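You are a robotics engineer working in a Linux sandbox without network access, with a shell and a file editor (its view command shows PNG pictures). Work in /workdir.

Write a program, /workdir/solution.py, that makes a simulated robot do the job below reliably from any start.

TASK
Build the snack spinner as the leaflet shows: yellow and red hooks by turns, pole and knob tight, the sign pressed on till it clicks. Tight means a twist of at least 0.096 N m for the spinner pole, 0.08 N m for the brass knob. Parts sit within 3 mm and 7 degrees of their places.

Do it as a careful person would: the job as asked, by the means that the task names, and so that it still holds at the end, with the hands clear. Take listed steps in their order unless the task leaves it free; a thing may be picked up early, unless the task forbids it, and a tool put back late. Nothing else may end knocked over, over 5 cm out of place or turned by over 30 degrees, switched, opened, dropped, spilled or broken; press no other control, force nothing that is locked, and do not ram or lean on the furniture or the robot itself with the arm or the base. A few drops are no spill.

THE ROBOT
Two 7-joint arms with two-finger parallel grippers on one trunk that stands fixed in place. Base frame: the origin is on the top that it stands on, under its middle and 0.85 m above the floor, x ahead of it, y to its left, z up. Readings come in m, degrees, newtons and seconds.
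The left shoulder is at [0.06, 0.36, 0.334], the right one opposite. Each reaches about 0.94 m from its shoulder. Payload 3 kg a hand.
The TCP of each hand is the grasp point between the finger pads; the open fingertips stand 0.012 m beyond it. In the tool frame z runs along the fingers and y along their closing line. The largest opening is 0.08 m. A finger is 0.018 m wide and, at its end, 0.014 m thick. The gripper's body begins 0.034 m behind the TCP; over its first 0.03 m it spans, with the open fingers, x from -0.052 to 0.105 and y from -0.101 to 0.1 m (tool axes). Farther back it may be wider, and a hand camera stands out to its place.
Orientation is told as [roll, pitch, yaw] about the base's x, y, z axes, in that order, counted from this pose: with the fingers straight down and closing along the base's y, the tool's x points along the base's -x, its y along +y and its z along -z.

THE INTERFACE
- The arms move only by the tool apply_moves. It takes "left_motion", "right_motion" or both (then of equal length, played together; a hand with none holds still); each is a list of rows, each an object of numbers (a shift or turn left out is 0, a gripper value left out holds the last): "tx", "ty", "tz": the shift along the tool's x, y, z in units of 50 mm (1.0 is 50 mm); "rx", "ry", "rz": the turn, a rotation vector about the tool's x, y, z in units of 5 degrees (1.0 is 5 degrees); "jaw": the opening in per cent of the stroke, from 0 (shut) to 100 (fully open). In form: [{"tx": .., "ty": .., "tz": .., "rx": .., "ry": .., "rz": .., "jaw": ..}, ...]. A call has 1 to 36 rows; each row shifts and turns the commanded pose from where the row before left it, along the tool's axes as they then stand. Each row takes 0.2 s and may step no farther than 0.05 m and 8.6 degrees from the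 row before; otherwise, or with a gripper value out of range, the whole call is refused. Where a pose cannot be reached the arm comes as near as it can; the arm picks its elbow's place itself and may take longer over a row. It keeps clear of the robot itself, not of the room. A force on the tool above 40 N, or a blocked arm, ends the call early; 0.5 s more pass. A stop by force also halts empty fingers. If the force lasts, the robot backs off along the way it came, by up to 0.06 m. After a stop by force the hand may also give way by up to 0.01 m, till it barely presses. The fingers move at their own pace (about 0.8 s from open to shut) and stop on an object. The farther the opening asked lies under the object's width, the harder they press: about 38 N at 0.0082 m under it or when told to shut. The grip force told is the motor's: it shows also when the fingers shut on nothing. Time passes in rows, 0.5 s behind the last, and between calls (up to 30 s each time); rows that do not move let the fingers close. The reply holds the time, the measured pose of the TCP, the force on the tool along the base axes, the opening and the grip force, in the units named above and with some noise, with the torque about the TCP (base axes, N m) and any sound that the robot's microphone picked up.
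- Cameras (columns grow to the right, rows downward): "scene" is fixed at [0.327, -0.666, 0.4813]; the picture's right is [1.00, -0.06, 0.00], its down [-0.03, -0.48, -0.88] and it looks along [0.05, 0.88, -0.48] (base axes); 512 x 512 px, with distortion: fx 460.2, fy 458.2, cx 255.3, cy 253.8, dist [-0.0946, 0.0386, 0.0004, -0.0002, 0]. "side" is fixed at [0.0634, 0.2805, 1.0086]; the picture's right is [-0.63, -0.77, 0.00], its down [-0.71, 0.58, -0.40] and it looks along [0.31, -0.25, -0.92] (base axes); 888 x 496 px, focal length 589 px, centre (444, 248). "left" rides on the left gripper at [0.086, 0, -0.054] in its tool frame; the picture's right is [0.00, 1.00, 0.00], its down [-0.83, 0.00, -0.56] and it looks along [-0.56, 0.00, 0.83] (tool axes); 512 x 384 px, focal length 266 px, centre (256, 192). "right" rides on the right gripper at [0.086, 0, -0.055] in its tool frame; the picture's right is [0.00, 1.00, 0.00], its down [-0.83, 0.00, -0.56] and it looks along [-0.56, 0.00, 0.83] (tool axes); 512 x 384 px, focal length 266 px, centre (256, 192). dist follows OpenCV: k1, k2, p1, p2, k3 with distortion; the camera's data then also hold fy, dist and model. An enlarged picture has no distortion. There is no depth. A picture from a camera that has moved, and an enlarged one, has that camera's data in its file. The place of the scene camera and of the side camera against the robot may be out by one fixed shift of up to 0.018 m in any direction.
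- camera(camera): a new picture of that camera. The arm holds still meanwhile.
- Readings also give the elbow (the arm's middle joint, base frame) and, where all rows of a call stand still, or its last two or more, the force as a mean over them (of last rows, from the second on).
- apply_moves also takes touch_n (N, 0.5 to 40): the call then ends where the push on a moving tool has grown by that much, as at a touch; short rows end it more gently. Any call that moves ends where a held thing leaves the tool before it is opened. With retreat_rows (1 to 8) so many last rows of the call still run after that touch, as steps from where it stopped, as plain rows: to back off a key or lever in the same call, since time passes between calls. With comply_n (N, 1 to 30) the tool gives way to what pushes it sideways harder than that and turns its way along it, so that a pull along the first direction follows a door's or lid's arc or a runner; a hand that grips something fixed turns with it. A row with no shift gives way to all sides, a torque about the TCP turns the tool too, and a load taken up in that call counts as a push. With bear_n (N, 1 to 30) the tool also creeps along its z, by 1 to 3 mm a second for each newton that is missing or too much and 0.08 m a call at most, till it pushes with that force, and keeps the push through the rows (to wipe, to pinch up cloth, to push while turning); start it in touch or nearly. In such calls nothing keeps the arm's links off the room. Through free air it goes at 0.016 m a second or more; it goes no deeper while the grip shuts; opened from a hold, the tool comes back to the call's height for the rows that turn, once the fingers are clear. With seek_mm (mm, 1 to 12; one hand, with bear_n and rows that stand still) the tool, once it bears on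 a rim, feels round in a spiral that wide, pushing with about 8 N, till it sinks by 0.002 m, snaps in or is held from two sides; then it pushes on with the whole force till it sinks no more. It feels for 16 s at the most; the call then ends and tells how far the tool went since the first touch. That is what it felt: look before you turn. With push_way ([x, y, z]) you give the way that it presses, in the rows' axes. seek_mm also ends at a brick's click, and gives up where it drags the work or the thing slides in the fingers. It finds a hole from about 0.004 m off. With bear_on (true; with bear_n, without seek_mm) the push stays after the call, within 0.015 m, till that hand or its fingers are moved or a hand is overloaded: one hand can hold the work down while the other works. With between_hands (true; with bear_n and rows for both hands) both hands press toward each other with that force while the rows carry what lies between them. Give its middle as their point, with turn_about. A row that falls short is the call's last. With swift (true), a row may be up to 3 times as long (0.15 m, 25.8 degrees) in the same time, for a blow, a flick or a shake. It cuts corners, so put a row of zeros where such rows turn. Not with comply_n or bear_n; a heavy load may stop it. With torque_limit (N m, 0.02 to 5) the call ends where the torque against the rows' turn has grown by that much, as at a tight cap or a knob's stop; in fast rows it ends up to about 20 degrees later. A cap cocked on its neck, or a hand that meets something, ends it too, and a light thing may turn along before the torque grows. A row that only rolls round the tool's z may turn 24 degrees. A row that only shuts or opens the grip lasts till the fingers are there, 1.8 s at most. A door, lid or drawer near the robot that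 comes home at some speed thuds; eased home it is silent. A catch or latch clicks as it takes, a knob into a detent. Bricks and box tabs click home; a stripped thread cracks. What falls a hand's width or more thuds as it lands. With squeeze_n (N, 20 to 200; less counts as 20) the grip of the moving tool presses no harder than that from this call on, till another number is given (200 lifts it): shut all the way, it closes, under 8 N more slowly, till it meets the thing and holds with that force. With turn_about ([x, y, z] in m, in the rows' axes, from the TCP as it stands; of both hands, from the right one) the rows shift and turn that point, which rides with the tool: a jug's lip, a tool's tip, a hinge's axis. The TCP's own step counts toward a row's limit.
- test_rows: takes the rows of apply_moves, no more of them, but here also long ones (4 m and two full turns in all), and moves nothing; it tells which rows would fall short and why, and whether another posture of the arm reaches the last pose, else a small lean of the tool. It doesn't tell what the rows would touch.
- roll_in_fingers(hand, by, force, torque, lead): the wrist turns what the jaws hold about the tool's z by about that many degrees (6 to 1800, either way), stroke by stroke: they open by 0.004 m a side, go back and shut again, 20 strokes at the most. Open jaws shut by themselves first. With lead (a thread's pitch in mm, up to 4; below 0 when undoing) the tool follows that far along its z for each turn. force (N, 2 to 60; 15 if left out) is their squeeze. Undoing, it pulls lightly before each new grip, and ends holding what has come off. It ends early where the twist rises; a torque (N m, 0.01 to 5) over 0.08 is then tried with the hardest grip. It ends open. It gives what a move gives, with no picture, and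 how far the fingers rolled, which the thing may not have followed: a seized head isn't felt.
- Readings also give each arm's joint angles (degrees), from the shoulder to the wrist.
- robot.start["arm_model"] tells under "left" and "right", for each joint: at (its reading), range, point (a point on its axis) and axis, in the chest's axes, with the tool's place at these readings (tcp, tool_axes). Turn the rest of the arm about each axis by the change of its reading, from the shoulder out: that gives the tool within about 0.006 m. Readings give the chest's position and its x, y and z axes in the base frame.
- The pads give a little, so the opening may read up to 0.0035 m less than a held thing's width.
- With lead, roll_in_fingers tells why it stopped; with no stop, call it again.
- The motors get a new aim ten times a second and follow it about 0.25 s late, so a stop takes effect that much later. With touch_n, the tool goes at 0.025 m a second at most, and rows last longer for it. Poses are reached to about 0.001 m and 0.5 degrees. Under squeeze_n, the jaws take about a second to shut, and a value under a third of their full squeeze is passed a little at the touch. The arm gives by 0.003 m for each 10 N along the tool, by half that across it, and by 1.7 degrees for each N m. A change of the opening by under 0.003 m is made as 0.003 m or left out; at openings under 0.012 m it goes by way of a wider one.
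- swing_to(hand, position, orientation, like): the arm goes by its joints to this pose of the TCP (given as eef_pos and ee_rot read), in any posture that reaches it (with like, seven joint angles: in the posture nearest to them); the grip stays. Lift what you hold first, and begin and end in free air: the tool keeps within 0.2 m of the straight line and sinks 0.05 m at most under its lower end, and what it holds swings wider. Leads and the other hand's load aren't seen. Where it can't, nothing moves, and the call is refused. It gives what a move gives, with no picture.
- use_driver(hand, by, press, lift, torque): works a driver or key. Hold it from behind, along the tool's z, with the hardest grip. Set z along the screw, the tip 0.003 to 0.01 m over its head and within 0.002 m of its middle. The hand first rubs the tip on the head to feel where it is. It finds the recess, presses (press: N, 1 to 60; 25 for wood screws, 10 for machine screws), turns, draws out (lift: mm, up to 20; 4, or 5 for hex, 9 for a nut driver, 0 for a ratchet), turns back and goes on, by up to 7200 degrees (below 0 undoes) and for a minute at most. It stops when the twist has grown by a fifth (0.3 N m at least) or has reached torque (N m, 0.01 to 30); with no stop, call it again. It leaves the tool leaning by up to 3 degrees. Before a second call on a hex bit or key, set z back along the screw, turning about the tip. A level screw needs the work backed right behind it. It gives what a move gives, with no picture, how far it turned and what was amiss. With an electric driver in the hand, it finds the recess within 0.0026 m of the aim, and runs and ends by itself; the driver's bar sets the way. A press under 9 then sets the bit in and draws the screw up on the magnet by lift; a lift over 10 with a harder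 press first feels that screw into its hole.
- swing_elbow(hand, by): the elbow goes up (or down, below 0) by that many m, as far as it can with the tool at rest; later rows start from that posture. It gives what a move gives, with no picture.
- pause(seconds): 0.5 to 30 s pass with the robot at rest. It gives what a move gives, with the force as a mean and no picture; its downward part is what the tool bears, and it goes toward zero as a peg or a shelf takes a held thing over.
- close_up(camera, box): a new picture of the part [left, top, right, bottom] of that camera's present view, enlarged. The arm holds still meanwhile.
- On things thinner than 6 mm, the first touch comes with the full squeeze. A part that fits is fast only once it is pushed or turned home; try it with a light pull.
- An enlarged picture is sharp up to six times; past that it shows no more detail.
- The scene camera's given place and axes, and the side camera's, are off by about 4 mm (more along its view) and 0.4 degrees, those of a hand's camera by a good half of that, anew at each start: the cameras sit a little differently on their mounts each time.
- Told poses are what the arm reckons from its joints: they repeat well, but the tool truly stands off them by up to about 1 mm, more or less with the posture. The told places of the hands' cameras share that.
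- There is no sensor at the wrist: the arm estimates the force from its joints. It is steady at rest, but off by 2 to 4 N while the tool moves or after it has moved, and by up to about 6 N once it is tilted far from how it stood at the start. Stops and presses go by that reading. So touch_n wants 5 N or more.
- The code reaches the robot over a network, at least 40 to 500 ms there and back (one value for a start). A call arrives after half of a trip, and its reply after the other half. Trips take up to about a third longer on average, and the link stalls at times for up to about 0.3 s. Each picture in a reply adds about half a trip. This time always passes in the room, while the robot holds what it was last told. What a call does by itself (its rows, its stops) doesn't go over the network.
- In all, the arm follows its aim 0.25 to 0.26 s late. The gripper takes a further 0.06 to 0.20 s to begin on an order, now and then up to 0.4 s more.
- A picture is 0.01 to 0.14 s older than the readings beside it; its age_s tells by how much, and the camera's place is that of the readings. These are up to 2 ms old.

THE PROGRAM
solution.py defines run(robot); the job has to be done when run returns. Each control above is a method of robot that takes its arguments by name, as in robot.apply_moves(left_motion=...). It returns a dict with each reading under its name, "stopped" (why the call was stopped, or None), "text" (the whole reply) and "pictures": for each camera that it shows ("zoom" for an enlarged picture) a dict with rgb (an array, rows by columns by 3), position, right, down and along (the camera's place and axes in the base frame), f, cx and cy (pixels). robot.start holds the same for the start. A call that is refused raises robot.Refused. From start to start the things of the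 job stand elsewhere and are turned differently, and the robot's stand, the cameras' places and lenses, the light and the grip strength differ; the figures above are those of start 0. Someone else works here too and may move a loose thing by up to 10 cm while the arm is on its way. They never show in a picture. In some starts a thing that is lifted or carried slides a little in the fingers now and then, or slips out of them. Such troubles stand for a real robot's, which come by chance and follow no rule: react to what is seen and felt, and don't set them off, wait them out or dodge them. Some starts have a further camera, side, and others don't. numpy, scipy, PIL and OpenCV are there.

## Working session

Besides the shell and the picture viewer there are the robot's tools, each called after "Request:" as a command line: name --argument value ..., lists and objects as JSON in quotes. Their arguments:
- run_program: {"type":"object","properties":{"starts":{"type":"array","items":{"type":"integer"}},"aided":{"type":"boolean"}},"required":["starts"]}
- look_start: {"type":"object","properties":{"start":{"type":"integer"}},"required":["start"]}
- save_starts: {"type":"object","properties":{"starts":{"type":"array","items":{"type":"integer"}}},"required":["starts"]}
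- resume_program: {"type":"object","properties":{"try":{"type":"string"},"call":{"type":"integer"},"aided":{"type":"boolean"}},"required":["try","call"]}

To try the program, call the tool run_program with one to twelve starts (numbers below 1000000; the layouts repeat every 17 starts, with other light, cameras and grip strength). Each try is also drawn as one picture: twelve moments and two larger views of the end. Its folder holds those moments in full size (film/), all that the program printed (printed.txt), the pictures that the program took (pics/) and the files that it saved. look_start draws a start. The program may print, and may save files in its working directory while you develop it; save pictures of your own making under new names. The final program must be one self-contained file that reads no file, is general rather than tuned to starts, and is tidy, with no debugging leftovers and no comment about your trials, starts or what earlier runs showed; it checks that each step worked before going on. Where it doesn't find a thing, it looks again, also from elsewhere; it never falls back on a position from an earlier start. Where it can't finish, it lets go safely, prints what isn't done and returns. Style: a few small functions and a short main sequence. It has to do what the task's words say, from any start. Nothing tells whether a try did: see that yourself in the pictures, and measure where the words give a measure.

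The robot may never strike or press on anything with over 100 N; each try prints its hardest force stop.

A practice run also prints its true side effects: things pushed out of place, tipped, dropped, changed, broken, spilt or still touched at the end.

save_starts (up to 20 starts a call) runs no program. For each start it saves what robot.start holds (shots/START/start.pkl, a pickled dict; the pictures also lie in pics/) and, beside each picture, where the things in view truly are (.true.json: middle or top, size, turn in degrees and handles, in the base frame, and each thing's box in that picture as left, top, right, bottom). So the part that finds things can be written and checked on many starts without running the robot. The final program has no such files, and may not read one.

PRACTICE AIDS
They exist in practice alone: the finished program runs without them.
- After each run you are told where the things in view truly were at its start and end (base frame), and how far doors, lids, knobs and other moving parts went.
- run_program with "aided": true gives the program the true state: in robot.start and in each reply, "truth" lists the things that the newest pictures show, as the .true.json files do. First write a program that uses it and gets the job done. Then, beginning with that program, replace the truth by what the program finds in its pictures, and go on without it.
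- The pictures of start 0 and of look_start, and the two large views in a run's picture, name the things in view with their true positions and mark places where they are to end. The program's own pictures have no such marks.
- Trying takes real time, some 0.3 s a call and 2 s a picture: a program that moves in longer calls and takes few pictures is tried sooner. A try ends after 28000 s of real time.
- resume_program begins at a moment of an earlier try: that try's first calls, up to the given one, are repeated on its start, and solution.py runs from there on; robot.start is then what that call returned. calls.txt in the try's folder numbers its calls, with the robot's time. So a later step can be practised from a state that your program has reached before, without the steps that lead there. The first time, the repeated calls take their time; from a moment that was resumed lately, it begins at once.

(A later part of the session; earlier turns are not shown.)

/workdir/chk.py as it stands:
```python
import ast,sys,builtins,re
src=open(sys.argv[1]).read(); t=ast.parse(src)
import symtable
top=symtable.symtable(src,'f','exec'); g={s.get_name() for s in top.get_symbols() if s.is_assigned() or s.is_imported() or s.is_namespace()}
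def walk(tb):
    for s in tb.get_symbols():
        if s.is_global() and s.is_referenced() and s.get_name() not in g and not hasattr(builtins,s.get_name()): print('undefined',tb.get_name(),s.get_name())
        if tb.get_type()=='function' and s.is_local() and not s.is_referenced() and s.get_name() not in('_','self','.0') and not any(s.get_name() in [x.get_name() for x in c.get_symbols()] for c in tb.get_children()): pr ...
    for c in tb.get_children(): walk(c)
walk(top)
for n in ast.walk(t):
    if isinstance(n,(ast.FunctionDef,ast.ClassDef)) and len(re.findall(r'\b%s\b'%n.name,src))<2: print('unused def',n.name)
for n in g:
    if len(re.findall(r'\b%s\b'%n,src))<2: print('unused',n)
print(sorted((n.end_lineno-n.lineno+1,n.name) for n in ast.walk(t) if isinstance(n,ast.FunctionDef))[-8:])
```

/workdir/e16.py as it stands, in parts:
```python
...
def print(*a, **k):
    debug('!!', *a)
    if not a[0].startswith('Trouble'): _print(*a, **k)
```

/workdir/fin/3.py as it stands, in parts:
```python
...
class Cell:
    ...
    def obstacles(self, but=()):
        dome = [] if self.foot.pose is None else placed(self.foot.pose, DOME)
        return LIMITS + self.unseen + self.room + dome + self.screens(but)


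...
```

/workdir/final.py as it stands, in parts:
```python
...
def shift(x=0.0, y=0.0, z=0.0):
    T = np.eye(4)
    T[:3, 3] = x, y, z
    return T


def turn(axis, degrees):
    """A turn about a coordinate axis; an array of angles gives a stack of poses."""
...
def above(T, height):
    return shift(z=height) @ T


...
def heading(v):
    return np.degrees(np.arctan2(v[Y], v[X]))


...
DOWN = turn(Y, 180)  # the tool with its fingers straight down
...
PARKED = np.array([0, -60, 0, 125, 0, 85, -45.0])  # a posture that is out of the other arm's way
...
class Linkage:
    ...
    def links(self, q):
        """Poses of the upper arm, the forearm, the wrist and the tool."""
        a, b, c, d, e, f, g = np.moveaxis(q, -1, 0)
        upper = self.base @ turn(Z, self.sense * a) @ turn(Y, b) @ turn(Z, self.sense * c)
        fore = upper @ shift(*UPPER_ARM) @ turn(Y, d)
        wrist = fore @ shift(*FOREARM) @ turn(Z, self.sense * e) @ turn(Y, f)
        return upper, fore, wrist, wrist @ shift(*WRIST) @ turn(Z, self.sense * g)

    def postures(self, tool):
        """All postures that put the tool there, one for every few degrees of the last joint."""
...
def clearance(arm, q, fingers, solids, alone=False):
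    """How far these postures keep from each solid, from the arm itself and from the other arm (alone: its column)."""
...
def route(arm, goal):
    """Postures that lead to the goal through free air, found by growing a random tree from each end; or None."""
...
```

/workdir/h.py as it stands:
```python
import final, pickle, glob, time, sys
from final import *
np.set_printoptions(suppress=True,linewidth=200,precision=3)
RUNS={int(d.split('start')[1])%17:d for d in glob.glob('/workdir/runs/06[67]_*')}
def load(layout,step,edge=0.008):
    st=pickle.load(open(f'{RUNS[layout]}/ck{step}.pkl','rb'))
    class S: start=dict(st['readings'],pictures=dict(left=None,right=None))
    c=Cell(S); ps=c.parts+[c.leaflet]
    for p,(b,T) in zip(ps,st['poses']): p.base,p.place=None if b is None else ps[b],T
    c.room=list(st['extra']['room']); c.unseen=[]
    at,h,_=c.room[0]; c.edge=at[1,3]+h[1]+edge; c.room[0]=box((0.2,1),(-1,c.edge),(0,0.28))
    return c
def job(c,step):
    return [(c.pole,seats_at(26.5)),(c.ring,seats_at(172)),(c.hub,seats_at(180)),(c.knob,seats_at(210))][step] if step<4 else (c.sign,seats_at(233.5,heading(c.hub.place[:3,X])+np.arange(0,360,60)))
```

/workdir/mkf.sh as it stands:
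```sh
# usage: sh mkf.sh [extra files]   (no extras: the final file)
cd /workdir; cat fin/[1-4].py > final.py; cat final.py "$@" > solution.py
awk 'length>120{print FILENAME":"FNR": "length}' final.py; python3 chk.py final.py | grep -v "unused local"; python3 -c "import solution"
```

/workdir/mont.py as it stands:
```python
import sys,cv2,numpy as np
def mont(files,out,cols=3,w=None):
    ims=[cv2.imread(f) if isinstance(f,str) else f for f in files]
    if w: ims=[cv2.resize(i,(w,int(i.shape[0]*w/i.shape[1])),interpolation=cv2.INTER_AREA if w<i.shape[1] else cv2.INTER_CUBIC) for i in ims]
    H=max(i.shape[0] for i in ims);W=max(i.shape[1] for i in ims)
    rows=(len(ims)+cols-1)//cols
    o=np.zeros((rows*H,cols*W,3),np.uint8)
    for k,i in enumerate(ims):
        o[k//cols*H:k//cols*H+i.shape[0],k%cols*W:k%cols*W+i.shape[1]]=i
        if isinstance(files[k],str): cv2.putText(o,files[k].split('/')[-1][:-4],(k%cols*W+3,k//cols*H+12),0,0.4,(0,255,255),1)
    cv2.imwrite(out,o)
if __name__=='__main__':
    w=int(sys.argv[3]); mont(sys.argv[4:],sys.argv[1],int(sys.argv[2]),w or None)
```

```bash
cd /workdir && sed -n 100,127p runs/073_start106/log.txt | cut -c1-150; sed -n 142,172p runs/073_start106/log.txt | grep -v "FETCH\|HANDOVER" | cut -c1-150
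```

```text
  seen red hook 0.45 [352. 363.  21.] k113
grip yellow hook right [ 70.  49.   6.  90.  32.  16. -56.] t 1365.9
  locate yellow hook [0.58] [265.2  397.83  21.05] [2.39 0.48 0.05] [-0.  -0.1  0.2] k114
  locate yellow hook [0.66] [265.8  397.65  20.93] [ 0.36  0.55 -0.07] [ 0.  -0.2 -0.5] k115
  weigh -0.3
  held yellow hook 0.38 [0.1  0.51 0.35] [-0.2  0.1 -0.1] k117
  locate spinner [0.58] [362.37 114.78   0.17] [0.01 0.37 0.03] [ 0.   0.  -0.1] k119
  held yellow hook 0.46 [ 0.11 -0.5   0.37] [0.2 0.3 0.3] k121
  locate spinner [0.57] [362.27 114.76   0.3 ] [-0.09 -0.05  0.13] [ 0.  0. -0.] k123
  down -1.3 right t=1434 [352.   78.7 218.9] F [ 1.2 -2.8  5.3] w 6.7 g 38.1 | None
  locate spinner [0.6] [362.08 115.94   0.47] [-0.49  1.08  0.17] [ 0.   0.1 -0.1] k127
  locate yellow hook [0.56] [356.64  97.88 202.89] [ 0.38 -0.21  0.4 ] [0.  0.7 0.4] k129
== checkpoint 5 yellow hook t 1437.5
grip yellow hook right [ 65.  55.   8.  74.   1.  38. -32.] t 1452.4
  locate yellow hook [0.62] [303.98 404.39  20.94] [ 1.41 -0.35 -0.06] [ 0.  -0.   0.4] k131
  locate yellow hook [0.62] [304.37 403.9   20.95] [ 0.48  0.3  -0.05] [-0.  -0.  -0.2] k132
  weigh 0.9
  held yellow hook 0.54 [0.14 0.07 0.59] [-0.   0.8  0.2] k134
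  locate spinner [0.61] [362.33 115.08   0.29] [ 0.47 -0.76 -0.19] [-0.   0.   0.4] k136
  held yellow hook 0.52 [ 0.01  0.23 -0.17] [-0.1  0.   0.1] k138
  locate spinner [0.61] [362.03 115.02   0.22] [-0.27 -0.14 -0.07] [-0.   0.  -0.6] k140
  down -0.7 right t=1521 [398.7 125.3 217.9] F [ 0.8 -1.8  6.8] w 6.7 g 38.1 | None
  locate spinner [0.6] [361.24 114.2   -0.03] [-0.54 -1.01 -0.25] [0.  0.  0.6] k144
  locate yellow hook [0.56] [381.26 120.26 203.15] [1.42 0.45 1.21] [ 0.   0.1 -0.1] k146
== checkpoint 6 yellow hook t 1525.3
grip yellow hook left [ 74.  16. -72. 160.  -0.  18. 102.] t 1554.7
  locate yellow hook [0.62] [421.98 422.76  21.  ] [ 2.57 -0.94 -0.  ] [-0. -0.  1.] k148
  locate yellow hook [0.6] [422.45 422.29  21.07] [0.54 0.37 0.07] [ 0.   0.1 -0.2] k149
!! Trouble at the yellow hook: the right arm was stopped: stopped (right hand): the force on the tool passed its limit at 728 N (the readings are from
!! Trouble at the yellow hook: no hand can take the yellow hook.
!! Trouble at the yellow hook: no hand can take the yellow hook.
!! Trouble at the yellow hook: no hand can take the yellow hook.
!! Trouble at the yellow hook: no hand can take the yellow hook.
!! Trouble at the yellow hook: no hand can take the yellow hook.
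!! SKIP the yellow hook could not be fitted
  seen sign 0.37 [473.  -2.  40.] k157
  seen red hook 0.45 [351. 361.  21.] k158
  seen red hook 0.48 [477. 383.  22.] k159
  seen red hook 0.51 [391. 367.  22.] k160
== checkpoint 7 red hook t 1749.5
grip red hook left [ 47.  -4. -46. 166. -58.  39. -25.] t 1779.1
  locate red hook [0.54] [342.91 410.15  21.  ] [0.38 0.27 0.  ] [-0.  -0.   0.4] k161
  locate red hook [0.64] [343.02 409.18  20.99] [ 0.98 -0.06 -0.01] [ 0. -0.  0.] k162
  weigh -0.5
DROP red hook [501. 343. 435.]
  event apply_moves ['thud'] left t=1804 [510.  339.  458.8] F [-0.8 -0.9 -1.5] w 14.5 g 0.1 | None
!! Trouble at the red hook: the red hook slipped out of the fingers.
  seen sign 0.37 [458. -15.  39.] k164
  seen sign 0.41 [472.  -3.  39.] k165
```

```bash
cd /workdir/runs/073_start106 && ls pics | awk -F_ '$1>=840 && $1<=890' | head -30; python3 ../../mont.py /tmp/m.jpg 3 600 k152.jpg k156.jpg film/06_1446s.png film/07_1977s.png
```

```text
844_zoom.json
844_zoom.png
845_zoom.json
845_zoom.png
847_zoom.json
847_zoom.png
849_zoom.json
849_zoom.png
851_zoom.json
851_zoom.png
852_zoom.json
852_zoom.png
853_zoom.json
853_zoom.png
855_zoom.json
855_zoom.png
876_zoom.json
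876_zoom.png
877_zoom.json
877_zoom.png
887_zoom.json
887_zoom.png
```

View /tmp/m.jpg

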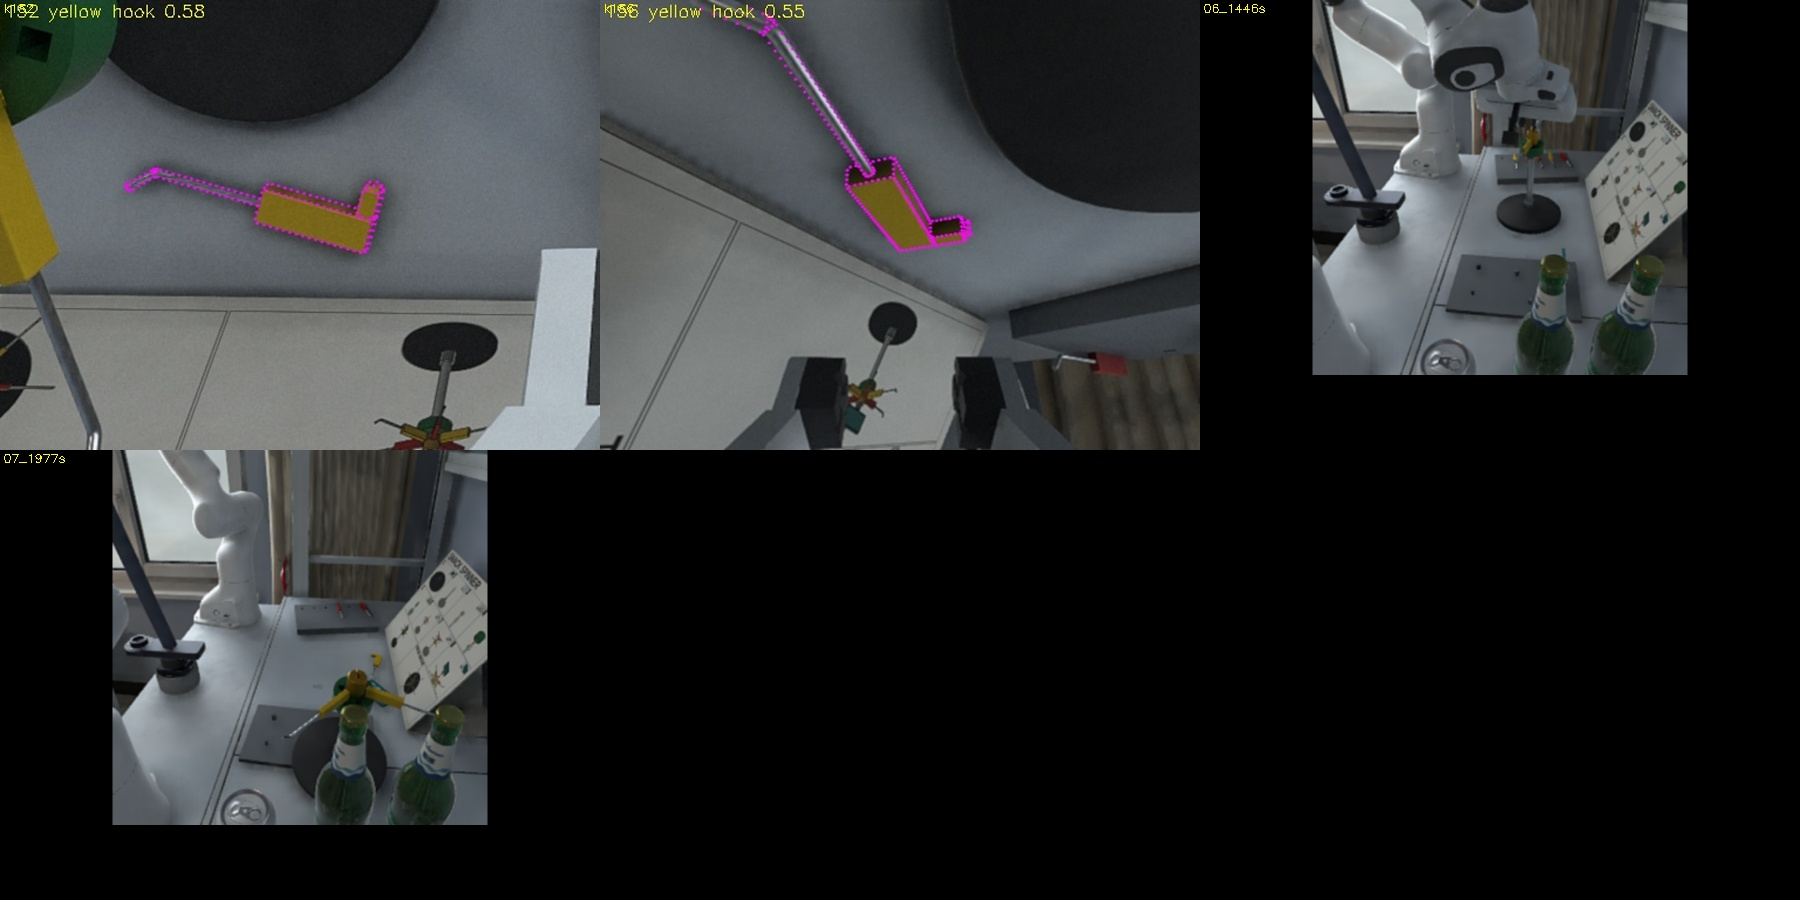

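```bash
cd /workdir && sh mkf.sh >/dev/null; cat > h6.py <<'E'
from h import *
c=load(4,6); 
c.foot.pose=shift(.3612,.1142)
for h,a in zip(c.hooks[:2],(heading([356.64-362.08,97.88-115.94]),heading([381.26-361.24,120.26-114.2]))): h.place=turn(Z,a)@shift(.019,0,.202)
c.hooks[2].base=None; c.hooks[2].place=shift(.49,.158,.004)@turn(Z,-107)@turn(X,-90)
A=c.arms[0]
def setq(A,q):
    T=A.links(np.array(q,float))[3]; r=c.readings
    r[A.name+'_joint angles']=q; r[A.name+'_eef_pos']=T[:3,3]; r[A.name+'_ee_rot']=Rotation.from_matrix((T@DOWN)[:3,:3]).as_euler('xyz',degrees=True)
setq(c.arms[1],PARKED); setq(A,[42,38,-1,119,-47,-10,36]); c.readings['right_width']=0.044
names=['lim']*5+['room']*len(c.room)+['dome']*4+[p.name+str(i) for p in c.parts for i,_ in enumerate(p.solids)]+['self']*5
def show(q):
    g=clearance(A,np.array(q,float),A.fingers,c.obstacles()); i=np.argsort(g)[:3]; print(np.round(q),(A.links(np.array(q,float))[3][:3,3]*1000).round(),[(names[k],round(g[k]*1000)) for k in i])
print(A.tool); show(A.joints)
Q=A.postures(above(A.tool,0.05)); q=Q[abs(Q-A.joints).max(1).argmin()]; setq(A,q); show(q)
for k in range(5):
    p=route(A,PARKED); print('route')
    if p is None: continue
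    for a,b in itertools.pairwise([q]+p):
        for x in np.linspace(a,b,4)[1:]: show(x)
        if A.links(b)[3][1,3]<-0.15: break
E
python3 h6.py | head -80
```

```text
[[-0.509 -0.809  0.294  0.481]
 [-0.695  0.588  0.414  0.124]
 [-0.508  0.007 -0.862  0.069]
 [ 0.     0.     0.     1.   ]]
[ 42.  38.  -1. 119. -47. -10.  36.] [481. 124.  69.] [('spinner pole1', 4), ('hub0', 5), ('yellow hook4', 8)]
[ 33.  31.  10. 122. -45.  -4.  31.] [481. 124. 119.] [('hub0', -17), ('yellow hook0', -15), ('yellow hook1', -9)]
route
[ 32.  30.   9. 123. -43.  -1.  29.] [492. 108. 117.] [('yellow hook0', -13), ('hub0', -12), ('yellow hook1', -6)]
[ 31.  29.   9. 124. -41.   1.  27.] [501.  92. 116.] [('yellow hook0', -8), ('hub0', -4), ('yellow hook1', 2)]
[ 30.  29.   9. 124. -39.   3.  25.] [510.  75. 114.] [('yellow hook0', 3), ('hub0', 6), ('yellow hook3', 11)]
[ 26.  15.   8. 125. -32.  16.  14.] [573.  11. 222.] [('room', 35), ('lim', 47), ('yellow hook4', 71)]
[ 22.   2.   8. 126. -26.  28.   3.] [597. -65. 328.] [('lim', 30), ('room', 76), ('self', 95)]
[ 18. -12.   7. 127. -19.  41.  -9.] [ 582. -142.  424.] [('lim', 47), ('self', 108), ('room', 124)]
[ 14. -25.   7. 127. -13.  54. -20.] [ 535. -210.  504.] [('lim', 93), ('self', 119), ('lim', 119)]
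[  9. -39.   6. 128.  -6.  67. -32.] [ 463. -261.  565.] [('lim', 61), ('self', 127), ('room', 142)]
[  5. -52.   6. 129.   0.  79. -43.] [ 374. -291.  606.] [('lim', 17), ('self', 116), ('room', 148)]
route
[ 31.  30.   9. 123. -44.  -1.  29.] [493. 103. 117.] [('hub0', -13), ('yellow hook0', -11), ('yellow hook1', -7)]
[ 30.  29.   9. 124. -43.   2.  27.] [504.  80. 114.] [('hub0', -2), ('yellow hook0', 1), ('yellow hook1', 6)]
[ 29.  28.   9. 125. -43.   4.  25.] [513.  57. 112.] [('hub0', 12), ('yellow hook0', 20), ('yellow hook1', 24)]
[ 26.  15.   8. 125. -35.  16.  15.] [579.   1. 223.] [('room', 30), ('lim', 42), ('self', 79)]
[ 23.   2.   6. 125. -27.  27.   4.] [606. -68. 335.] [('lim', 24), ('room', 78), ('self', 93)]
[ 20. -11.   5. 125. -19.  38.  -6.] [ 596. -137.  439.] [('lim', 40), ('self', 105), ('room', 124)]
[ 16. -24.   4. 125. -11.  49. -17.] [ 553. -199.  527.] [('lim', 83), ('lim', 110), ('self', 115)]
[ 13. -37.   2. 125.  -3.  61. -27.] [ 485. -247.  599.] [('lim', 39), ('self', 124), ('room', 141)]
[ 10. -50.   1. 125.   5.  72. -38.] [ 398. -277.  652.] [('lim', -11), ('self', 124), ('room', 146)]
route
[ 31.  29.   8. 124. -40.   1.  27.] [503.  84. 113.] [('yellow hook0', -3), ('hub0', -1), ('yellow hook1', 6)]
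[ 30.  27.   7. 126. -35.   6.  23.] [520.  41. 108.] [('room', 20), ('hub0', 27), ('yellow hook0', 30)]
[ 29.  25.   6. 129. -30.  10.  19.] [530.  -3. 104.] [('room', 12), ('sign0', 55), ('yellow hook4', 57)]
[ 24.  11.   5. 128. -25.  23.   8.] [590. -69. 226.] [('room', 23), ('lim', 34), ('self', 88)]
[ 19.  -3.   4. 127. -20.  35.  -2.] [ 606. -147.  348.] [('lim', 25), ('room', 94), ('self', 102)]
[ 14. -18.   3. 127. -15.  48. -13.] [ 579. -224.  459.] [('lim', 55), ('self', 114), ('lim', 122)]
route
[ 30.  29.   8. 126. -39.   1.  29.] [505.  66. 105.] [('hub0', 7), ('yellow hook0', 11), ('yellow hook1', 17)]
[ 28.  27.   7. 129. -34.   6.  26.] [520.   5.  92.] [('room', 17), ('sign0', 43), ('hub0', 49)]
[ 25.  24.   5. 133. -29.  10.  24.] [524. -56.  81.] [('room', 12), ('sign0', 34), ('lim', 65)]
[ 21.  10.   4. 132. -24.  23.  12.] [ 583. -112.  202.] [('room', 25), ('lim', 46), ('room', 87)]
[ 17.  -4.   3. 130. -19.  35.   1.] [ 600. -179.  325.] [('lim', 35), ('room', 90), ('room', 94)]
[ 13. -18.   3. 129. -14.  48. -11.] [ 575. -244.  439.] [('lim', 61), ('self', 114), ('lim', 125)]
route
[ 32.  28.   7. 125. -40.   0.  31.] [502.  81. 118.] [('yellow hook0', -8), ('hub0', 1), ('yellow hook3', 2)]
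[ 32.  25.   5. 129. -35.   4.  31.] [518.  35. 119.] [('yellow hook0', 26), ('yellow hook3', 30), ('hub0', 31)]
[ 32.  22.   2. 132. -30.   8.  31.] [527. -11. 120.] [('room', 29), ('yellow hook0', 63), ('yellow hook3', 64)]
[ 26.   8.   2. 131. -25.  21.  19.] [584. -75. 238.] [('room', 36), ('lim', 53), ('self', 86)]
[ 21.  -6.   1. 129. -20.  34.   6.] [ 600. -152.  355.] [('lim', 41), ('self', 100), ('room', 102)]
[ 16. -19.   1. 128. -15.  46.  -7.] [ 574. -228.  462.] [('lim', 68), ('self', 113), ('lim', 122)]
```

```bash
cd /workdir && mkdir -p keep073 && for s in 104 107 112 113 132 106 105; do cp -r runs/073_start$s/pics keep073/$s; done; du -sh keep073; show(){ awk "/checkpoint $2 /{p=1} p" runs/073_start$1/log.txt | awk '/DROP/{p=1} p' | cut -c1-110 | head -$3; }; show 113 4 16; echo; show 107 4 34; echo; show 104 10 6; echo; show 112 5 9; echo; show 132 10 24
```

```text
1.3G	keep073
DROP yellow hook [387. 359. 111.]
!! Trouble at the yellow hook: the yellow hook slipped out of the fingers.
  seen sign 0.79 [ 442. -131.   36.] k98
  seen yellow hook 0.38 [318. 367.  22.] k99
  seen yellow hook 0.65 [444. 349.  22.] k100
  seen red hook 0.6 [366. 360.  22.] k101
  seen red hook 0.61 [404. 355.  22.] k102
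  seen yellow hook 0.32 [444. 345.  22.] k103
  seen red hook 0.32 [367. 354.  23.] k104
  seen red hook 0.61 [491. 339.  23.] k105
  seen yellow hook 0.64 [443. 348.  24.] k106
!! Trouble at the yellow hook: not found: yellow hook.
  seen sign 0.68 [ 444. -134.   37.] k107
  seen yellow hook 0.66 [444. 345.  23.] k108
  seen red hook 0.61 [367. 355.  22.] k109
  seen red hook 0.64 [404. 349.  24.] k110

DROP yellow hook [421. 323. 164.]
!! Trouble at the yellow hook: the yellow hook slipped out of the fingers.
  seen sign 0.71 [ 429. -167.   36.] k112
  seen yellow hook 0.55 [321. 367.  23.] k113
  seen yellow hook 0.64 [441. 360.  22.] k114
  seen red hook 0.58 [361. 365.  23.] k115
  seen red hook 0.38 [488. 357.  22.] k116
  seen red hook 0.36 [402. 360.  22.] k117
  seen yellow hook 0.42 [318. 368.  22.] k118
  seen yellow hook 0.63 [437. 360.  23.] k119
  seen yellow hook 0.35 [320. 367.  23.] k120
  seen yellow hook 0.47 [440. 359.  23.] k121
!! Trouble at the yellow hook: not found: yellow hook.
  seen sign 0.6 [ 428. -168.   37.] k122
  seen yellow hook 0.58 [318. 369.  22.] k123
  seen yellow hook 0.56 [438. 362.  21.] k124
  seen yellow hook 0.63 [437. 360.  23.] k125
  seen red hook 0.55 [358. 367.  21.] k126
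  seen red hook 0.57 [485. 358.  22.] k127
  seen red hook 0.3 [398. 363.  23.] k128
  seen yellow hook 0.35 [361. 311.  21.] k129
  seen yellow hook 0.34 [360. 311.  21.] k130
  seen red hook 0.39 [361. 364.  23.] k131
  seen red hook 0.38 [401. 363.  22.] k132
!! Trouble at the yellow hook: not found: yellow hook.
  seen sign 0.61 [ 428. -168.   37.] k133
  seen yellow hook 0.31 [360. 312.  22.] k134
  seen yellow hook 0.38 [361. 310.  21.] k135
  seen yellow hook 0.66 [440. 359.  23.] k136
  seen yellow hook 0.68 [321. 367.  22.] k137
  seen red hook 0.66 [360. 364.  23.] k138
  seen red hook 0.67 [488. 357.  22.] k139
  seen red hook 0.4 [401. 363.  21.] k140
!! Trouble at the yellow hook: no hand can take the yellow hook.

DROP sign [264. 204. 287.]
  event apply_moves ['thud'] right t=2387 [264.1 204.7 342.5] F [0.1 1.1 1. ] w 14.0 g 0.0 | None
!! Trouble at the sign: the sign slipped out of the fingers.
!! Trouble at the sign: not found: sign.
!! Trouble at the sign: not found: sign.
!! Trouble at the sign: not found: sign.

DROP yellow hook [476. 301. 109.]
!! Trouble at the yellow hook: the yellow hook slipped out of the fingers.
  seen sign 0.8 [ 421. -161.   37.] k145
  seen yellow hook 0.65 [447. 355.  22.] k146
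  seen red hook 0.58 [367. 364.  22.] k147
  seen red hook 0.67 [407. 360.  22.] k148
  seen yellow hook 0.37 [447. 356.  23.] k149
  seen red hook 0.62 [495. 351.  23.] k150
  seen yellow hook 0.35 [447. 355.  22.] k151

DROP sign [309. 177. 287.]
  event apply_moves ['thud'] right t=2971 [310.5 175.4 340.9] F [ 1.6 -1.8 -1.8] w 14.1 g 0.0 | None
!! Trouble at the sign: the sign slipped out of the fingers.
  seen sign 0.59 [243. 104.  10.] k268
FETCH sign [252.  74.  12.]
grip sign right [ 24.  27.  34. 152. -10. -16. -46.] t 3018.0
  locate sign [0.59] [251.63  75.32   9.53] [ 0.52 -2.38  1.83] [-3.  -1.  -2.2] k269
  locate sign [0.57] [251.33  75.73   9.29] [ 0.35 -1.13  1.84] [-0.2 -0.2 -0.2] k270
  set down right t=3049 [157.9 169.   69.6] F [ 0.3  0.  -2.7] w 28.8 g 0.1 | None
  seen sign 0.31 [157. 180.  40.] k272
  seen sign 0.3 [148. 205.  11.] k273
!! Trouble at the sign: not found: sign.
  seen sign 0.32 [152. 178.  38.] k274
  seen sign 0.31 [148. 205.  11.] k275
  seen sign 0.33 [157. 180.  40.] k276
!! Trouble at the sign: not found: sign.
  seen sign 0.34 [158. 180.  40.] k277
!! Trouble at the sign: not found: sign.
  seen sign 0.39 [152. 192.  12.] k278
FETCH sign [161. 161.  14.]
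HANDOVER sign
grip sign right [ 87.  26.  -7. 128.   6.  29. -32.] t 3896.0
  locate sign [0.56] [159.71 171.26   7.84] [-1.8   0.16  9.8 ] [ 3.7 -1.3 -0.7] k279
grip sign right [ 72.  25.   7. 133.   4.  14. -31.] t 3900.3
```

```bash
cd /workdir && wc -l fin/*.py && cat fin/4.py
```

```text
  386 fin/1.py
  364 fin/2.py
  407 fin/3.py
  445 fin/4.py
 1602 total


# ---------------------------------------------------------------- handling

GIVE = 0.0003  # how far the arm gives for each newton
OPEN_BY, BARELY_OPEN = 0.014, 0.006  # how much wider than a part the fingers open: as a rule, and where it is cramped
BOARD_WEIGHT = 3.2  # in N: the least that the hand feels when the hooks' board comes up with a hook
TIGHT, TWIST_NOISE = 0.096, 0.06  # in N m: the twist that does for both threads, and the scatter of one reading
STROKE = turn(Z, [-30, -60, -90, -120])  # the turn that the wrist needs room for when it screws
# Offsets at which to feel for a hole, along and across the camera's view.
FEEL_ROUND = sorted(grid((0.0026, 0.0013, 0), 0.0013)[:, :2, 3], key=lambda p: norm(p * [1, 2.1]))
# Ways to hold a part out to the other hand.
MEETINGS = [shift(0.4, 0, 0.42) @ turn(Z, yaw) @ turn(X, tilt) @ turn(Z, spin)
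            for tilt in (0, 45, 90) for yaw in (COARSE if tilt else [0]) for spin in COARSE]


def fingers_round(part, leeway=OPEN_BY):
    return finger_balls(part.width) + finger_balls(part.width + leeway)


def way_down(cell, part, seat):
    """Places for the part over its seat: well clear of the spinner, just clear of it, near the rim, and home."""
    clear = cell.spinner().shape.high[Z] - seat[Z, 3] - part.shape.low[Z] + 0.012
    return [shift(z=z) for z in (clear + 0.03, clear, part.depth + 0.008, 0)]


def seat_cost(cell, arm, part, hold, seats):
    """How hard it is for that arm to set the part, held so, on one of the seats."""
    stops = way_down(cell, part, seats[0])
    ways = [[cell.foot.pose @ seat @ T @ hold for T in stops] for seat in seats]
    return least_cost(choose(arm, ways, 0, fingers_round(part), cell.obstacles([part]), alone=True, enough=1))


def grip_options(cell, part, holds, seats=(), then=(), leeway=OPEN_BY):
    """Ways to take the part, make these moves with it and set it on one of the seats: (cost, arm, hold, posture)."""
    moving = [part] + (cell.hooks_on(part.base) if len(then) and part in cell.hooks else [])
    at, solids, options = likely_pose(cell, part), cell.obstacles(moving), []
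    for arm, (hold, cost) in itertools.product([arm for arm in cell.arms if not arm.held], holds):
        spun = part.spins @ hold
        ways = [[above(at @ T, 0.05), at @ T] + [at @ move @ T for move in then] for T in spun]
        costs = cost + 6 * abs((at @ spun)[:, Z, Y]) + 0.5 * (arm.name == "left")
        found = choose(arm, ways, costs, fingers_round(part, leeway), solids, alone=True, enough=1)
        seating = seat_cost(cell, arm, part, hold, seats) if found and seats else 0
        options += [(taking + seating, arm, spun[i], q) for taking, i, q in found[:3] if seating < 50]
    return sorted(options, key=lambda option: option[0])


def varied(part, holds):
    """These grips and those a few degrees and millimetres off them."""
    spins = turn(Z, [-5, 0, 5] if part.is_round else [0])
    return [(spin @ hold @ turn(Y, tilt) @ shift(x), cost + 200 * abs(x))
            for hold, cost in holds for spin in spins for tilt in (-5, 0, 5) for x in (-0.004, 0, 0.004)]


def hover(cell, part, holds, seats, then):
    """Bring a hand over the part, in the best way for what is planned with it."""
    for tried, leeway in (holds, OPEN_BY), (varied(part, holds), BARELY_OPEN):
        for _, arm, hold, q in grip_options(cell, part, tried, seats, then, leeway)[:6]:
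            arm.other.park()
            arm.jaws(part.width + leeway)
            if arm.swing(q):
                return arm, hold
    raise Trouble(f"no hand can take the {part.name}")


def reach_for(cell, part, holds, seats=(), then=()):
    """Put the open fingers of a hand round the part, looking again on the way in case it has been moved."""
    for _ in range(3):
        planned = part.pose = likely_pose(cell, part)
        arm, hold = hover(cell, part, holds, seats, then)
        middle, radius = part.shape.extent(planned)
        from_above = arm.picture(middle, max(radius, 0.05))
        look_closely(cell, part, [from_above], 0.01)
        if not differ(planned, part.pose, 0.005, 6):
            break
    arm.settle(above(part.pose @ hold, 0.025))
    from_near = arm.picture((part.pose @ hold @ shift(z=0.008))[:3, 3], part.width / 2 + 0.022)
    look_closely(cell, part, [from_above, from_near], 0.002)
    if arm.feel(part.pose @ hold) > 0.002:
        raise Trouble(f"something is in the way at the {part.name}")
    return arm, hold


def let_go(arm):
    arm.held = None
    arm.jaws(min(arm.width, 0.06) + OPEN_BY)
    arm.move(above(arm.tool, 0.05))


def take(cell, part, seats=()):
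    """Pick the part up, drawing it slowly off its peg or out of its hole."""
    arm, hold = reach_for(cell, part, part.holds, seats)
    if abs(arm.jaws(0) - part.width) > 0.003:
        arm.jaws(part.width + OPEN_BY)
        part.base = part.place = None
        raise Trouble(f"the fingers missed the {part.name}")
    if part.base is cell.hook_board:  # a hook that is wedged askew in its hole would lift the board
        part.place = part.place @ turn(Z, np.clip(-heading(part.place[:3, X]), -4, 4))
        arm.move(part.pose @ hold)
    arm.held, arm.grip = part, inv(hold)
    arm.move(above(arm.tool, 0.02), 0.005)
    if part.base is cell.hook_board and arm.weigh() > BOARD_WEIGHT:
        arm.move(part.pose @ hold, 0.005)
        let_go(arm)
        raise Trouble(f"the {part.name} sticks in its board")
    part.base = part.place = None
    arm.move(above(arm.tool, 0.03))
    return arm


def set_down(cell, arm):
    """Set the held part down on an open spot of the table, if possible leaning as it does now."""
    spots, places = shift(0.3, 0.05) @ grid((0.15, 0.25, 0), 0.05), []
    room = gaps_to(moved_balls(spots, [(0, 0, z, 0) for z in (0, 0.1, 0.2)]), cell.obstacles()[1:]).min(1)
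    for lean, spot in itertools.product((arm.tool, DOWN), spots[np.argsort(-room)[:4]]):
        for T in turn(Z, COARSE) @ lean:
            points = carry(T @ arm.grip, arm.held.shape.points)
            places.append(spot @ shift(*-points.mean(0)[:2], -points[:, Z].min()) @ T)
    place = places[arm.go([[above(T, 0.05), above(T, 0.025)] for T in places], np.linspace(0, 8, len(places)))]
    arm.feel(place)
    let_go(arm)


def fetch_out(cell, part):
    """Where a fallen part lies too near other things to be taken as it should, move it to an open spot."""
    costs = {}
    for part.grasp in range(FALLEN, len(part.grasps)):
        costs[part.grasp] = least_cost(grip_options(cell, part, part.holds)) + 4 * (part.grasp != FALLEN)
    part.grasp = min(costs, key=costs.get)
    if part.grasp != FALLEN:
        set_down(cell, take(cell, part))
        survey(cell, [part])


def hand_over(cell, part):
    """Pick up a part that has fallen over, and pass it to the other hand, which takes it the right way up."""
    giver = cell.holder(part) or take(cell, part)
    taker, (width, holds), back = giver.other, part.grasps[0], shift(z=-0.05)
    measure_grip(giver)
    costs = [least_cost(choose(taker, [[T @ holds[0][0] @ back, T @ holds[0][0]]], alone=True)) for T in MEETINGS]
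    giver.go([[T @ inv(giver.grip), T @ inv(giver.grip) @ back] for T in MEETINGS], costs)
    measure_grip(giver)
    at, solids = giver.tool @ giver.grip, cell.obstacles() + placed(giver.tool, hand_solids(part.width))
    holds, costs = zip(*[(spin @ hold @ shift(z=-0.001), cost) for hold, cost in holds for spin in part.spins])
    taker.jaws(width * MM + OPEN_BY)
    hold = holds[taker.go([[at @ hold @ back, at @ hold] for hold in holds], costs, solids=solids)]
    taker.settle(at @ hold @ shift(z=-0.025))
    if taker.feel(at @ hold) > 0.003 or abs(taker.jaws(0) - width * MM) > 0.003:
        taker.jaws(width * MM + OPEN_BY)
        taker.move(taker.tool @ back)
        raise Trouble(f"the {taker.name} hand does not get hold of the {part.name}")
    giver.held, taker.held, taker.grip = None, part, inv(hold)
    giver.jaws(part.width + OPEN_BY)
    part.grasp = UPRIGHT
    giver.move(giver.tool @ back)
    giver.park()


def peeping_places(cell, arm, seat):
    """Two places for the held part, high and low, from which the camera sees past it to the seat."""
    def seen(aside):
        edges = spinner.shape.outline(spinner.pose, arm.view_from(spinner.pose @ seat @ aside @ inv(arm.grip)))
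        return np.exp(-norm(edges[:, :3] - above(seat, arm.held.depth)[:3, 3], axis=1) / 0.03).sum()

    spinner, across = cell.spinner(), np.cross(arm.grip[Y, :3], (0, 0, 1))
    return [max((shift(*across * s) @ T for s in np.arange(-0.075, 0.08, 0.025)), key=seen)
            for T in way_down(cell, arm.held, seat)[:2]]


def line_up(cell, arm, seats, then):
    """Bring the held part just over one of the seats, looking at both on the way; tell which seat it is."""
    def tool(T):
        return cell.foot.pose @ T @ inv(arm.grip)

    part, views = arm.held, []
    down = way_down(cell, part, seats[0])
    plans = [(seat, first + down[1:]) for first in (peeping_places(cell, arm, seats[0]), down[:2]) for seat in seats]
    ways = [[tool(seat @ T) for T in [*stops, *then]] for seat, stops in plans]
    seat, stops = plans[arm.go(ways, np.repeat([0, 5], len(seats)), fingers=fingers_round(part))]
    for k, T in enumerate(stops[:4]):
        if k in (0, 3):
            measure_grip(arm)
        arm.move(tool(seat @ T))
        views.append(arm.picture(above(cell.foot.pose @ seat, part.depth)[:3, 3], 0.04))
        if k in (1, 3):
            locate_spinner(cell, views)
    if differ(arm.tool, tool(seat @ stops[3]), 0.003, 1.5):
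        arm.move(tool(seat @ stops[3]))
    return seat


def lower(arm, seat):
    """Steer the held part down until it meets something; tell how high over the seat that is."""
    free, depth = arm.push, arm.held.depth
    while True:
        x, y, height = (arm.tool @ arm.grip - seat)[:3, 3]
        if arm.push - free > 7 or height < -0.005:
            break
        steer = -0.8 * (height > depth - 0.001)
        arm.move(shift(steer * x, steer * y, -0.003 if 0.004 < height < depth - 0.004 else -0.0015) @ arm.tool)
    arm.move(above(arm.tool, (arm.push - free) * GIVE))
    return height


def bring(cell, part, seats, then=()):
    """Set the part on one of the seats, which are given in the foot's frame. The fingers stay shut on it."""
    arm = cell.holder(part) or take(cell, part, seats)
    seat = line_up(cell, arm, seats, then)
    across = arm.tool[:3, Y] * [1, 1, 0]
    for a, b in FEEL_ROUND:
        aim = shift(*a * np.cross(across, (0, 0, 1)) + b * across) @ cell.foot.pose @ seat
        if part.depth < 0.006:  # too shallow to judge by sight, so feel first how high the rim is
            aim = above(aim, lower(arm, shift(*0.005 * across) @ aim) - part.depth)
            arm.move(above(arm.tool, 0.007))
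        if lower(arm, aim) < max(0.55 * part.depth, part.depth - 0.01):
            arm.held, part.base, part.place = None, cell.foot, seat.copy()
            return arm
        arm.move(above(arm.tool, 0.005))
    raise Trouble(f"the {part.name} does not go on to the spinner")


def stroke(arm, part, hold, degrees, lead, squeeze, **options):
    """Turn the part by that much, open the fingers and turn back; tell the twist that was on them."""
    arm.settle(shift(*(part.pose @ hold)[:3, 3]) @ turn(Z, heading(-arm.tool[:3, X])) @ DOWN)
    arm.jaws(0, squeeze)
    arm.roll(degrees, lead, **options)
    loaded = arm.read("torque")[Z]
    arm.jaws(part.width + 0.008)
    twist = loaded - arm.read("torque")[Z]
    arm.roll(-degrees)
    return twist


def screw(cell, arm, part, hold, lead, level, squeeze):
    """Run the part down its thread to that level, then tighten it until the fingers slip on it with enough twist.

    The last strokes are short and press on the part, so that the foot neither turns nor wanders.
    """
    while part.place[Z, 3] > level + lead / 20:
        stroke(arm, part, hold, 120, lead, 20)
        part.place[Z, 3] -= lead / 3
    part.place[Z, 3], twists = level, []
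    for k in range(30):
        twists.append(stroke(arm, part, hold, 24, lead, squeeze + 2 * max(0, k - 6), bear_n=12))
        if any(np.mean(twists[-n:]) > TIGHT + 2.5 * TWIST_NOISE / n ** 0.5 for n in range(4, k + 2)):
            let_go(arm)
            part.place = shift(z=level)
            return check_seat(cell, arm, part)
    raise Trouble(f"the {part.name} does not get tight")


def guide(cell, hooks, moves):
    """Straddle one of the hooks with the fingers and lead it, with what it sits in, through these moves."""
    def then(hook):
        return inv(hook.pose) @ moves[[len(moves) // 2, -1]] @ hook.pose

    hook = min(hooks, key=lambda hook: least_cost(grip_options(cell, hook, hook.holds, then=then(hook))))
    place = hook.place
    arm, _ = reach_for(cell, hook, hook.holds, then=then(hook))
    arm.jaws(hook.width + 0.004)
    arm.follow(moves @ arm.tool)
    hook.base.pose, hook.place = moves[-1] @ hook.base.pose, place
    let_go(arm)


# ---------------------------------------------------------------- the leaflet's steps

def seats_at(height, yaws=ALL_ROUND):
    """Seats on the spinner's axis, that many mm over the table."""
    return list(turn(Z, yaws) @ shift(z=height * MM))


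def put_on(cell, part, seats):
    arm = bring(cell, part, seats)
    let_go(arm)
    check_seat(cell, arm, part)


def fit_pole(cell, pole):
    """Set the pole on the foot's stud, let its thread take before letting go, and screw it tight."""
    lead = 0.0015
    if pole.base:
        arm, _ = reach_for(cell, pole, pole.holds, then=STROKE)
    else:
        arm = bring(cell, pole, seats_at(26.5), STROKE)
        hold = inv(pole.pose) @ arm.tool
        arm.follow([pole.pose @ turn(Z, -a) @ shift(z=-a / 360 * lead) @ hold for a in range(8, 121, 8)])
        arm.jaws(pole.width + 0.008)
        arm.roll(-120)
        pole.place[Z, 3] -= lead / 3
    screw(cell, arm, pole, pole.holds[0][0], lead, level=0.022, squeeze=60)


def fit_knob(cell, knob):
    """Set the knob on the pole's tip, take it again from above, and screw it tight."""
    if not knob.base:
        let_go(bring(cell, knob, seats_at(210)))
    holds = grips(2, [0])
    arm, _ = reach_for(cell, knob, holds, then=STROKE)
    screw(cell, arm, knob, holds[0][0], lead=0.001, level=0.204, squeeze=20)


def slide_board(cell, hook):
    """Where a hook of this colour is too near the robot or the leaflet for a hand, slide their board a little."""
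    board, racked = cell.hook_board, cell.hooks_on(cell.hook_board)
    home, costs = board.pose, {}
    for cm in sorted((cm for cm in range(-6, 7) if cm == 0 or -2 <= cell.slid + cm <= 4.5), key=abs):
        board.pose = shift(cm / 100) @ home
        picks = [min(least_cost(grip_options(cell, twin, twin.holds)), 99 if twin is hook else 15)
                 for twin in racked if twin.name == hook.name]
        costs[cm] = max(picks) + (2 + 0.4 * abs(cm) + 5 * (cell.slid + cm > 3.5) if cm else 0)
        if costs[0] < 6:
            break
    board.pose, cm = home, min(costs, key=costs.get)
    if cm:
        slack = 0.008 * np.sign(cm)  # of the hook in its hole and between the fingers
        guide(cell, racked, np.array(between(np.eye(4), shift(cm / 100 + slack), 10)))
        cell.slid += cm + 0.5 * np.sign(cm)
        find_hooks(cell)


def free_holes(cell, hook):
    """The seats in the hub that keep the colours by turns. A hook droops a little in its hole."""
    hung = {round(heading((inv(cell.hub.place) @ other.place)[:3, 3]) / 60) % 6: other.name
            for other in cell.hooks_on(cell.foot) if other is not hook}
    return [cell.hub.place @ turn(Z, 60 * k) @ shift(0.019, 0, 0.022) @ turn(Y, 1.5) for k in range(6)
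            if k not in hung and all((k - j) % 2 == (name != hook.name) for j, name in hung.items())]


def turn_hub(cell, hook, seats):
    """Turn the hub, by a hook that hangs on it, until one of the seats is where a hand can put this hook in."""
    home, arm, costs = cell.foot.pose, cell.holder(hook), {}
    for degrees in range(-180, 181, 30):
        cell.foot.pose = home @ turn(Z, degrees)
        if arm:
            cost = seat_cost(cell, arm, hook, inv(arm.grip), seats)
        else:
            cost = least_cost(grip_options(cell, hook, hook.holds, seats))
        costs[degrees] = cost + 0.01 * abs(degrees) + 1.2 * (degrees != 0)
    cell.foot.pose, degrees = home, min(costs, key=costs.get)
    while degrees:
        step = np.clip(degrees, -60, 60)
        moves = cell.foot.pose @ turn(Z, np.linspace(0, step, 13)[1:]) @ inv(cell.foot.pose)
        guide(cell, cell.hooks_on(cell.foot), moves)
        degrees -= step


def hang(cell, hook):
    seats = free_holes(cell, hook)
    if hook.base is cell.hook_board:
        slide_board(cell, hook)
    if hook.base is not cell.foot and cell.hooks_on(cell.foot):
        turn_hub(cell, hook, seats)
    put_on(cell, hook, seats)


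def press_sign(cell, sign):
    """Set the sign on the knob, in line with a pair of hooks, and press harder and harder till it clicks."""
    cell.sounds = []
    arm = bring(cell, sign, seats_at(233.5, heading(cell.hub.place[:3, X]) + np.arange(0, 360, 60)))
    for force in (10, 15, 20, 25, 30):
        if "snap" not in cell.sounds:
            arm.rows([{}] * 5, bear_n=force)
    let_go(arm)
    if "snap" not in cell.sounds:
        raise Trouble("the sign did not click")
    check_seat(cell, arm, sign)


# ---------------------------------------------------------------- the job

def clear_hands(cell):
    for arm in cell.arms:
        if arm.tool[Z, 3] < 0.33:
            if arm.held:
                arm.move(above(arm.tool, 0.05))
            else:
                let_go(arm)


def empty_hands(cell):
    cell.unseen = []
    for arm in sorted(cell.arms, key=lambda arm: arm.held is not None):
        if arm.held:
            set_down(cell, arm)
        arm.park()


def recover(cell, part, attempt):
    """Get the hands clear, now and then also empty for a fresh grip, and look round for what is lost from sight."""
    clear_hands(cell)
    if attempt % 4 == 0 or part.grasp > FALLEN:
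        empty_hands(cell)
    lost = {other.name for other in cell.parts if other.place is None and not cell.holder(other)}
    if lost:
        for other in cell.parts:
            other.dropped |= other.name in lost
        cell.unseen = [OVER_TABLE]
        if cell.foot.pose is None:
            arm = survey(cell, [cell.foot])
            locate_spinner(cell, [arm.picture(above(cell.foot.pose, 0.12)[:3, 3], 0.14)], yaw=180, reach=0.004)
        find_parts(cell, first=attempt - 1)
        find_hooks(cell, first=attempt)
        cell.unseen = []


def persist(cell, step, part, *details):
    """Carry out a step, and try again where it goes wrong."""
    for attempt in range(8):
        try:
            if attempt:
                recover(cell, part, attempt)
            if part.grasp != UPRIGHT and not cell.holder(part):
                fetch_out(cell, part)
            if part.grasp != UPRIGHT:
                hand_over(cell, part)
            return step(cell, part, *details)
        except (Trouble, cell.robot.Refused) as trouble:
            print(f"Trouble at the {part.name}: {trouble}.")
    raise Trouble(f"the {part.name} could not be fitted")


def withdraw(cell):
    """End with both hands empty and clear of the work."""
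    try:
        clear_hands(cell)
        empty_hands(cell)
    except (Trouble, cell.robot.Refused) as trouble:
        print(f"The hands are not clear: {trouble}.")


def run(robot):
    cell = Cell(robot)
    steps = [(fit_pole, cell.pole), (put_on, cell.ring, seats_at(172)), (put_on, cell.hub, seats_at(180)),
             (fit_knob, cell.knob), *[(hang, hook) for hook in cell.hooks], (press_sign, cell.sign)]
    try:
        look_round(cell)
        while steps:
            persist(cell, *steps[0])
            steps.pop(0)
        print("The spinner is built.")
    except (Trouble, robot.Refused) as trouble:
        print(f"Stopped: {trouble}. Not done: {', '.join(step[1].name for step in steps)}.")
    finally:
        withdraw(cell)
```

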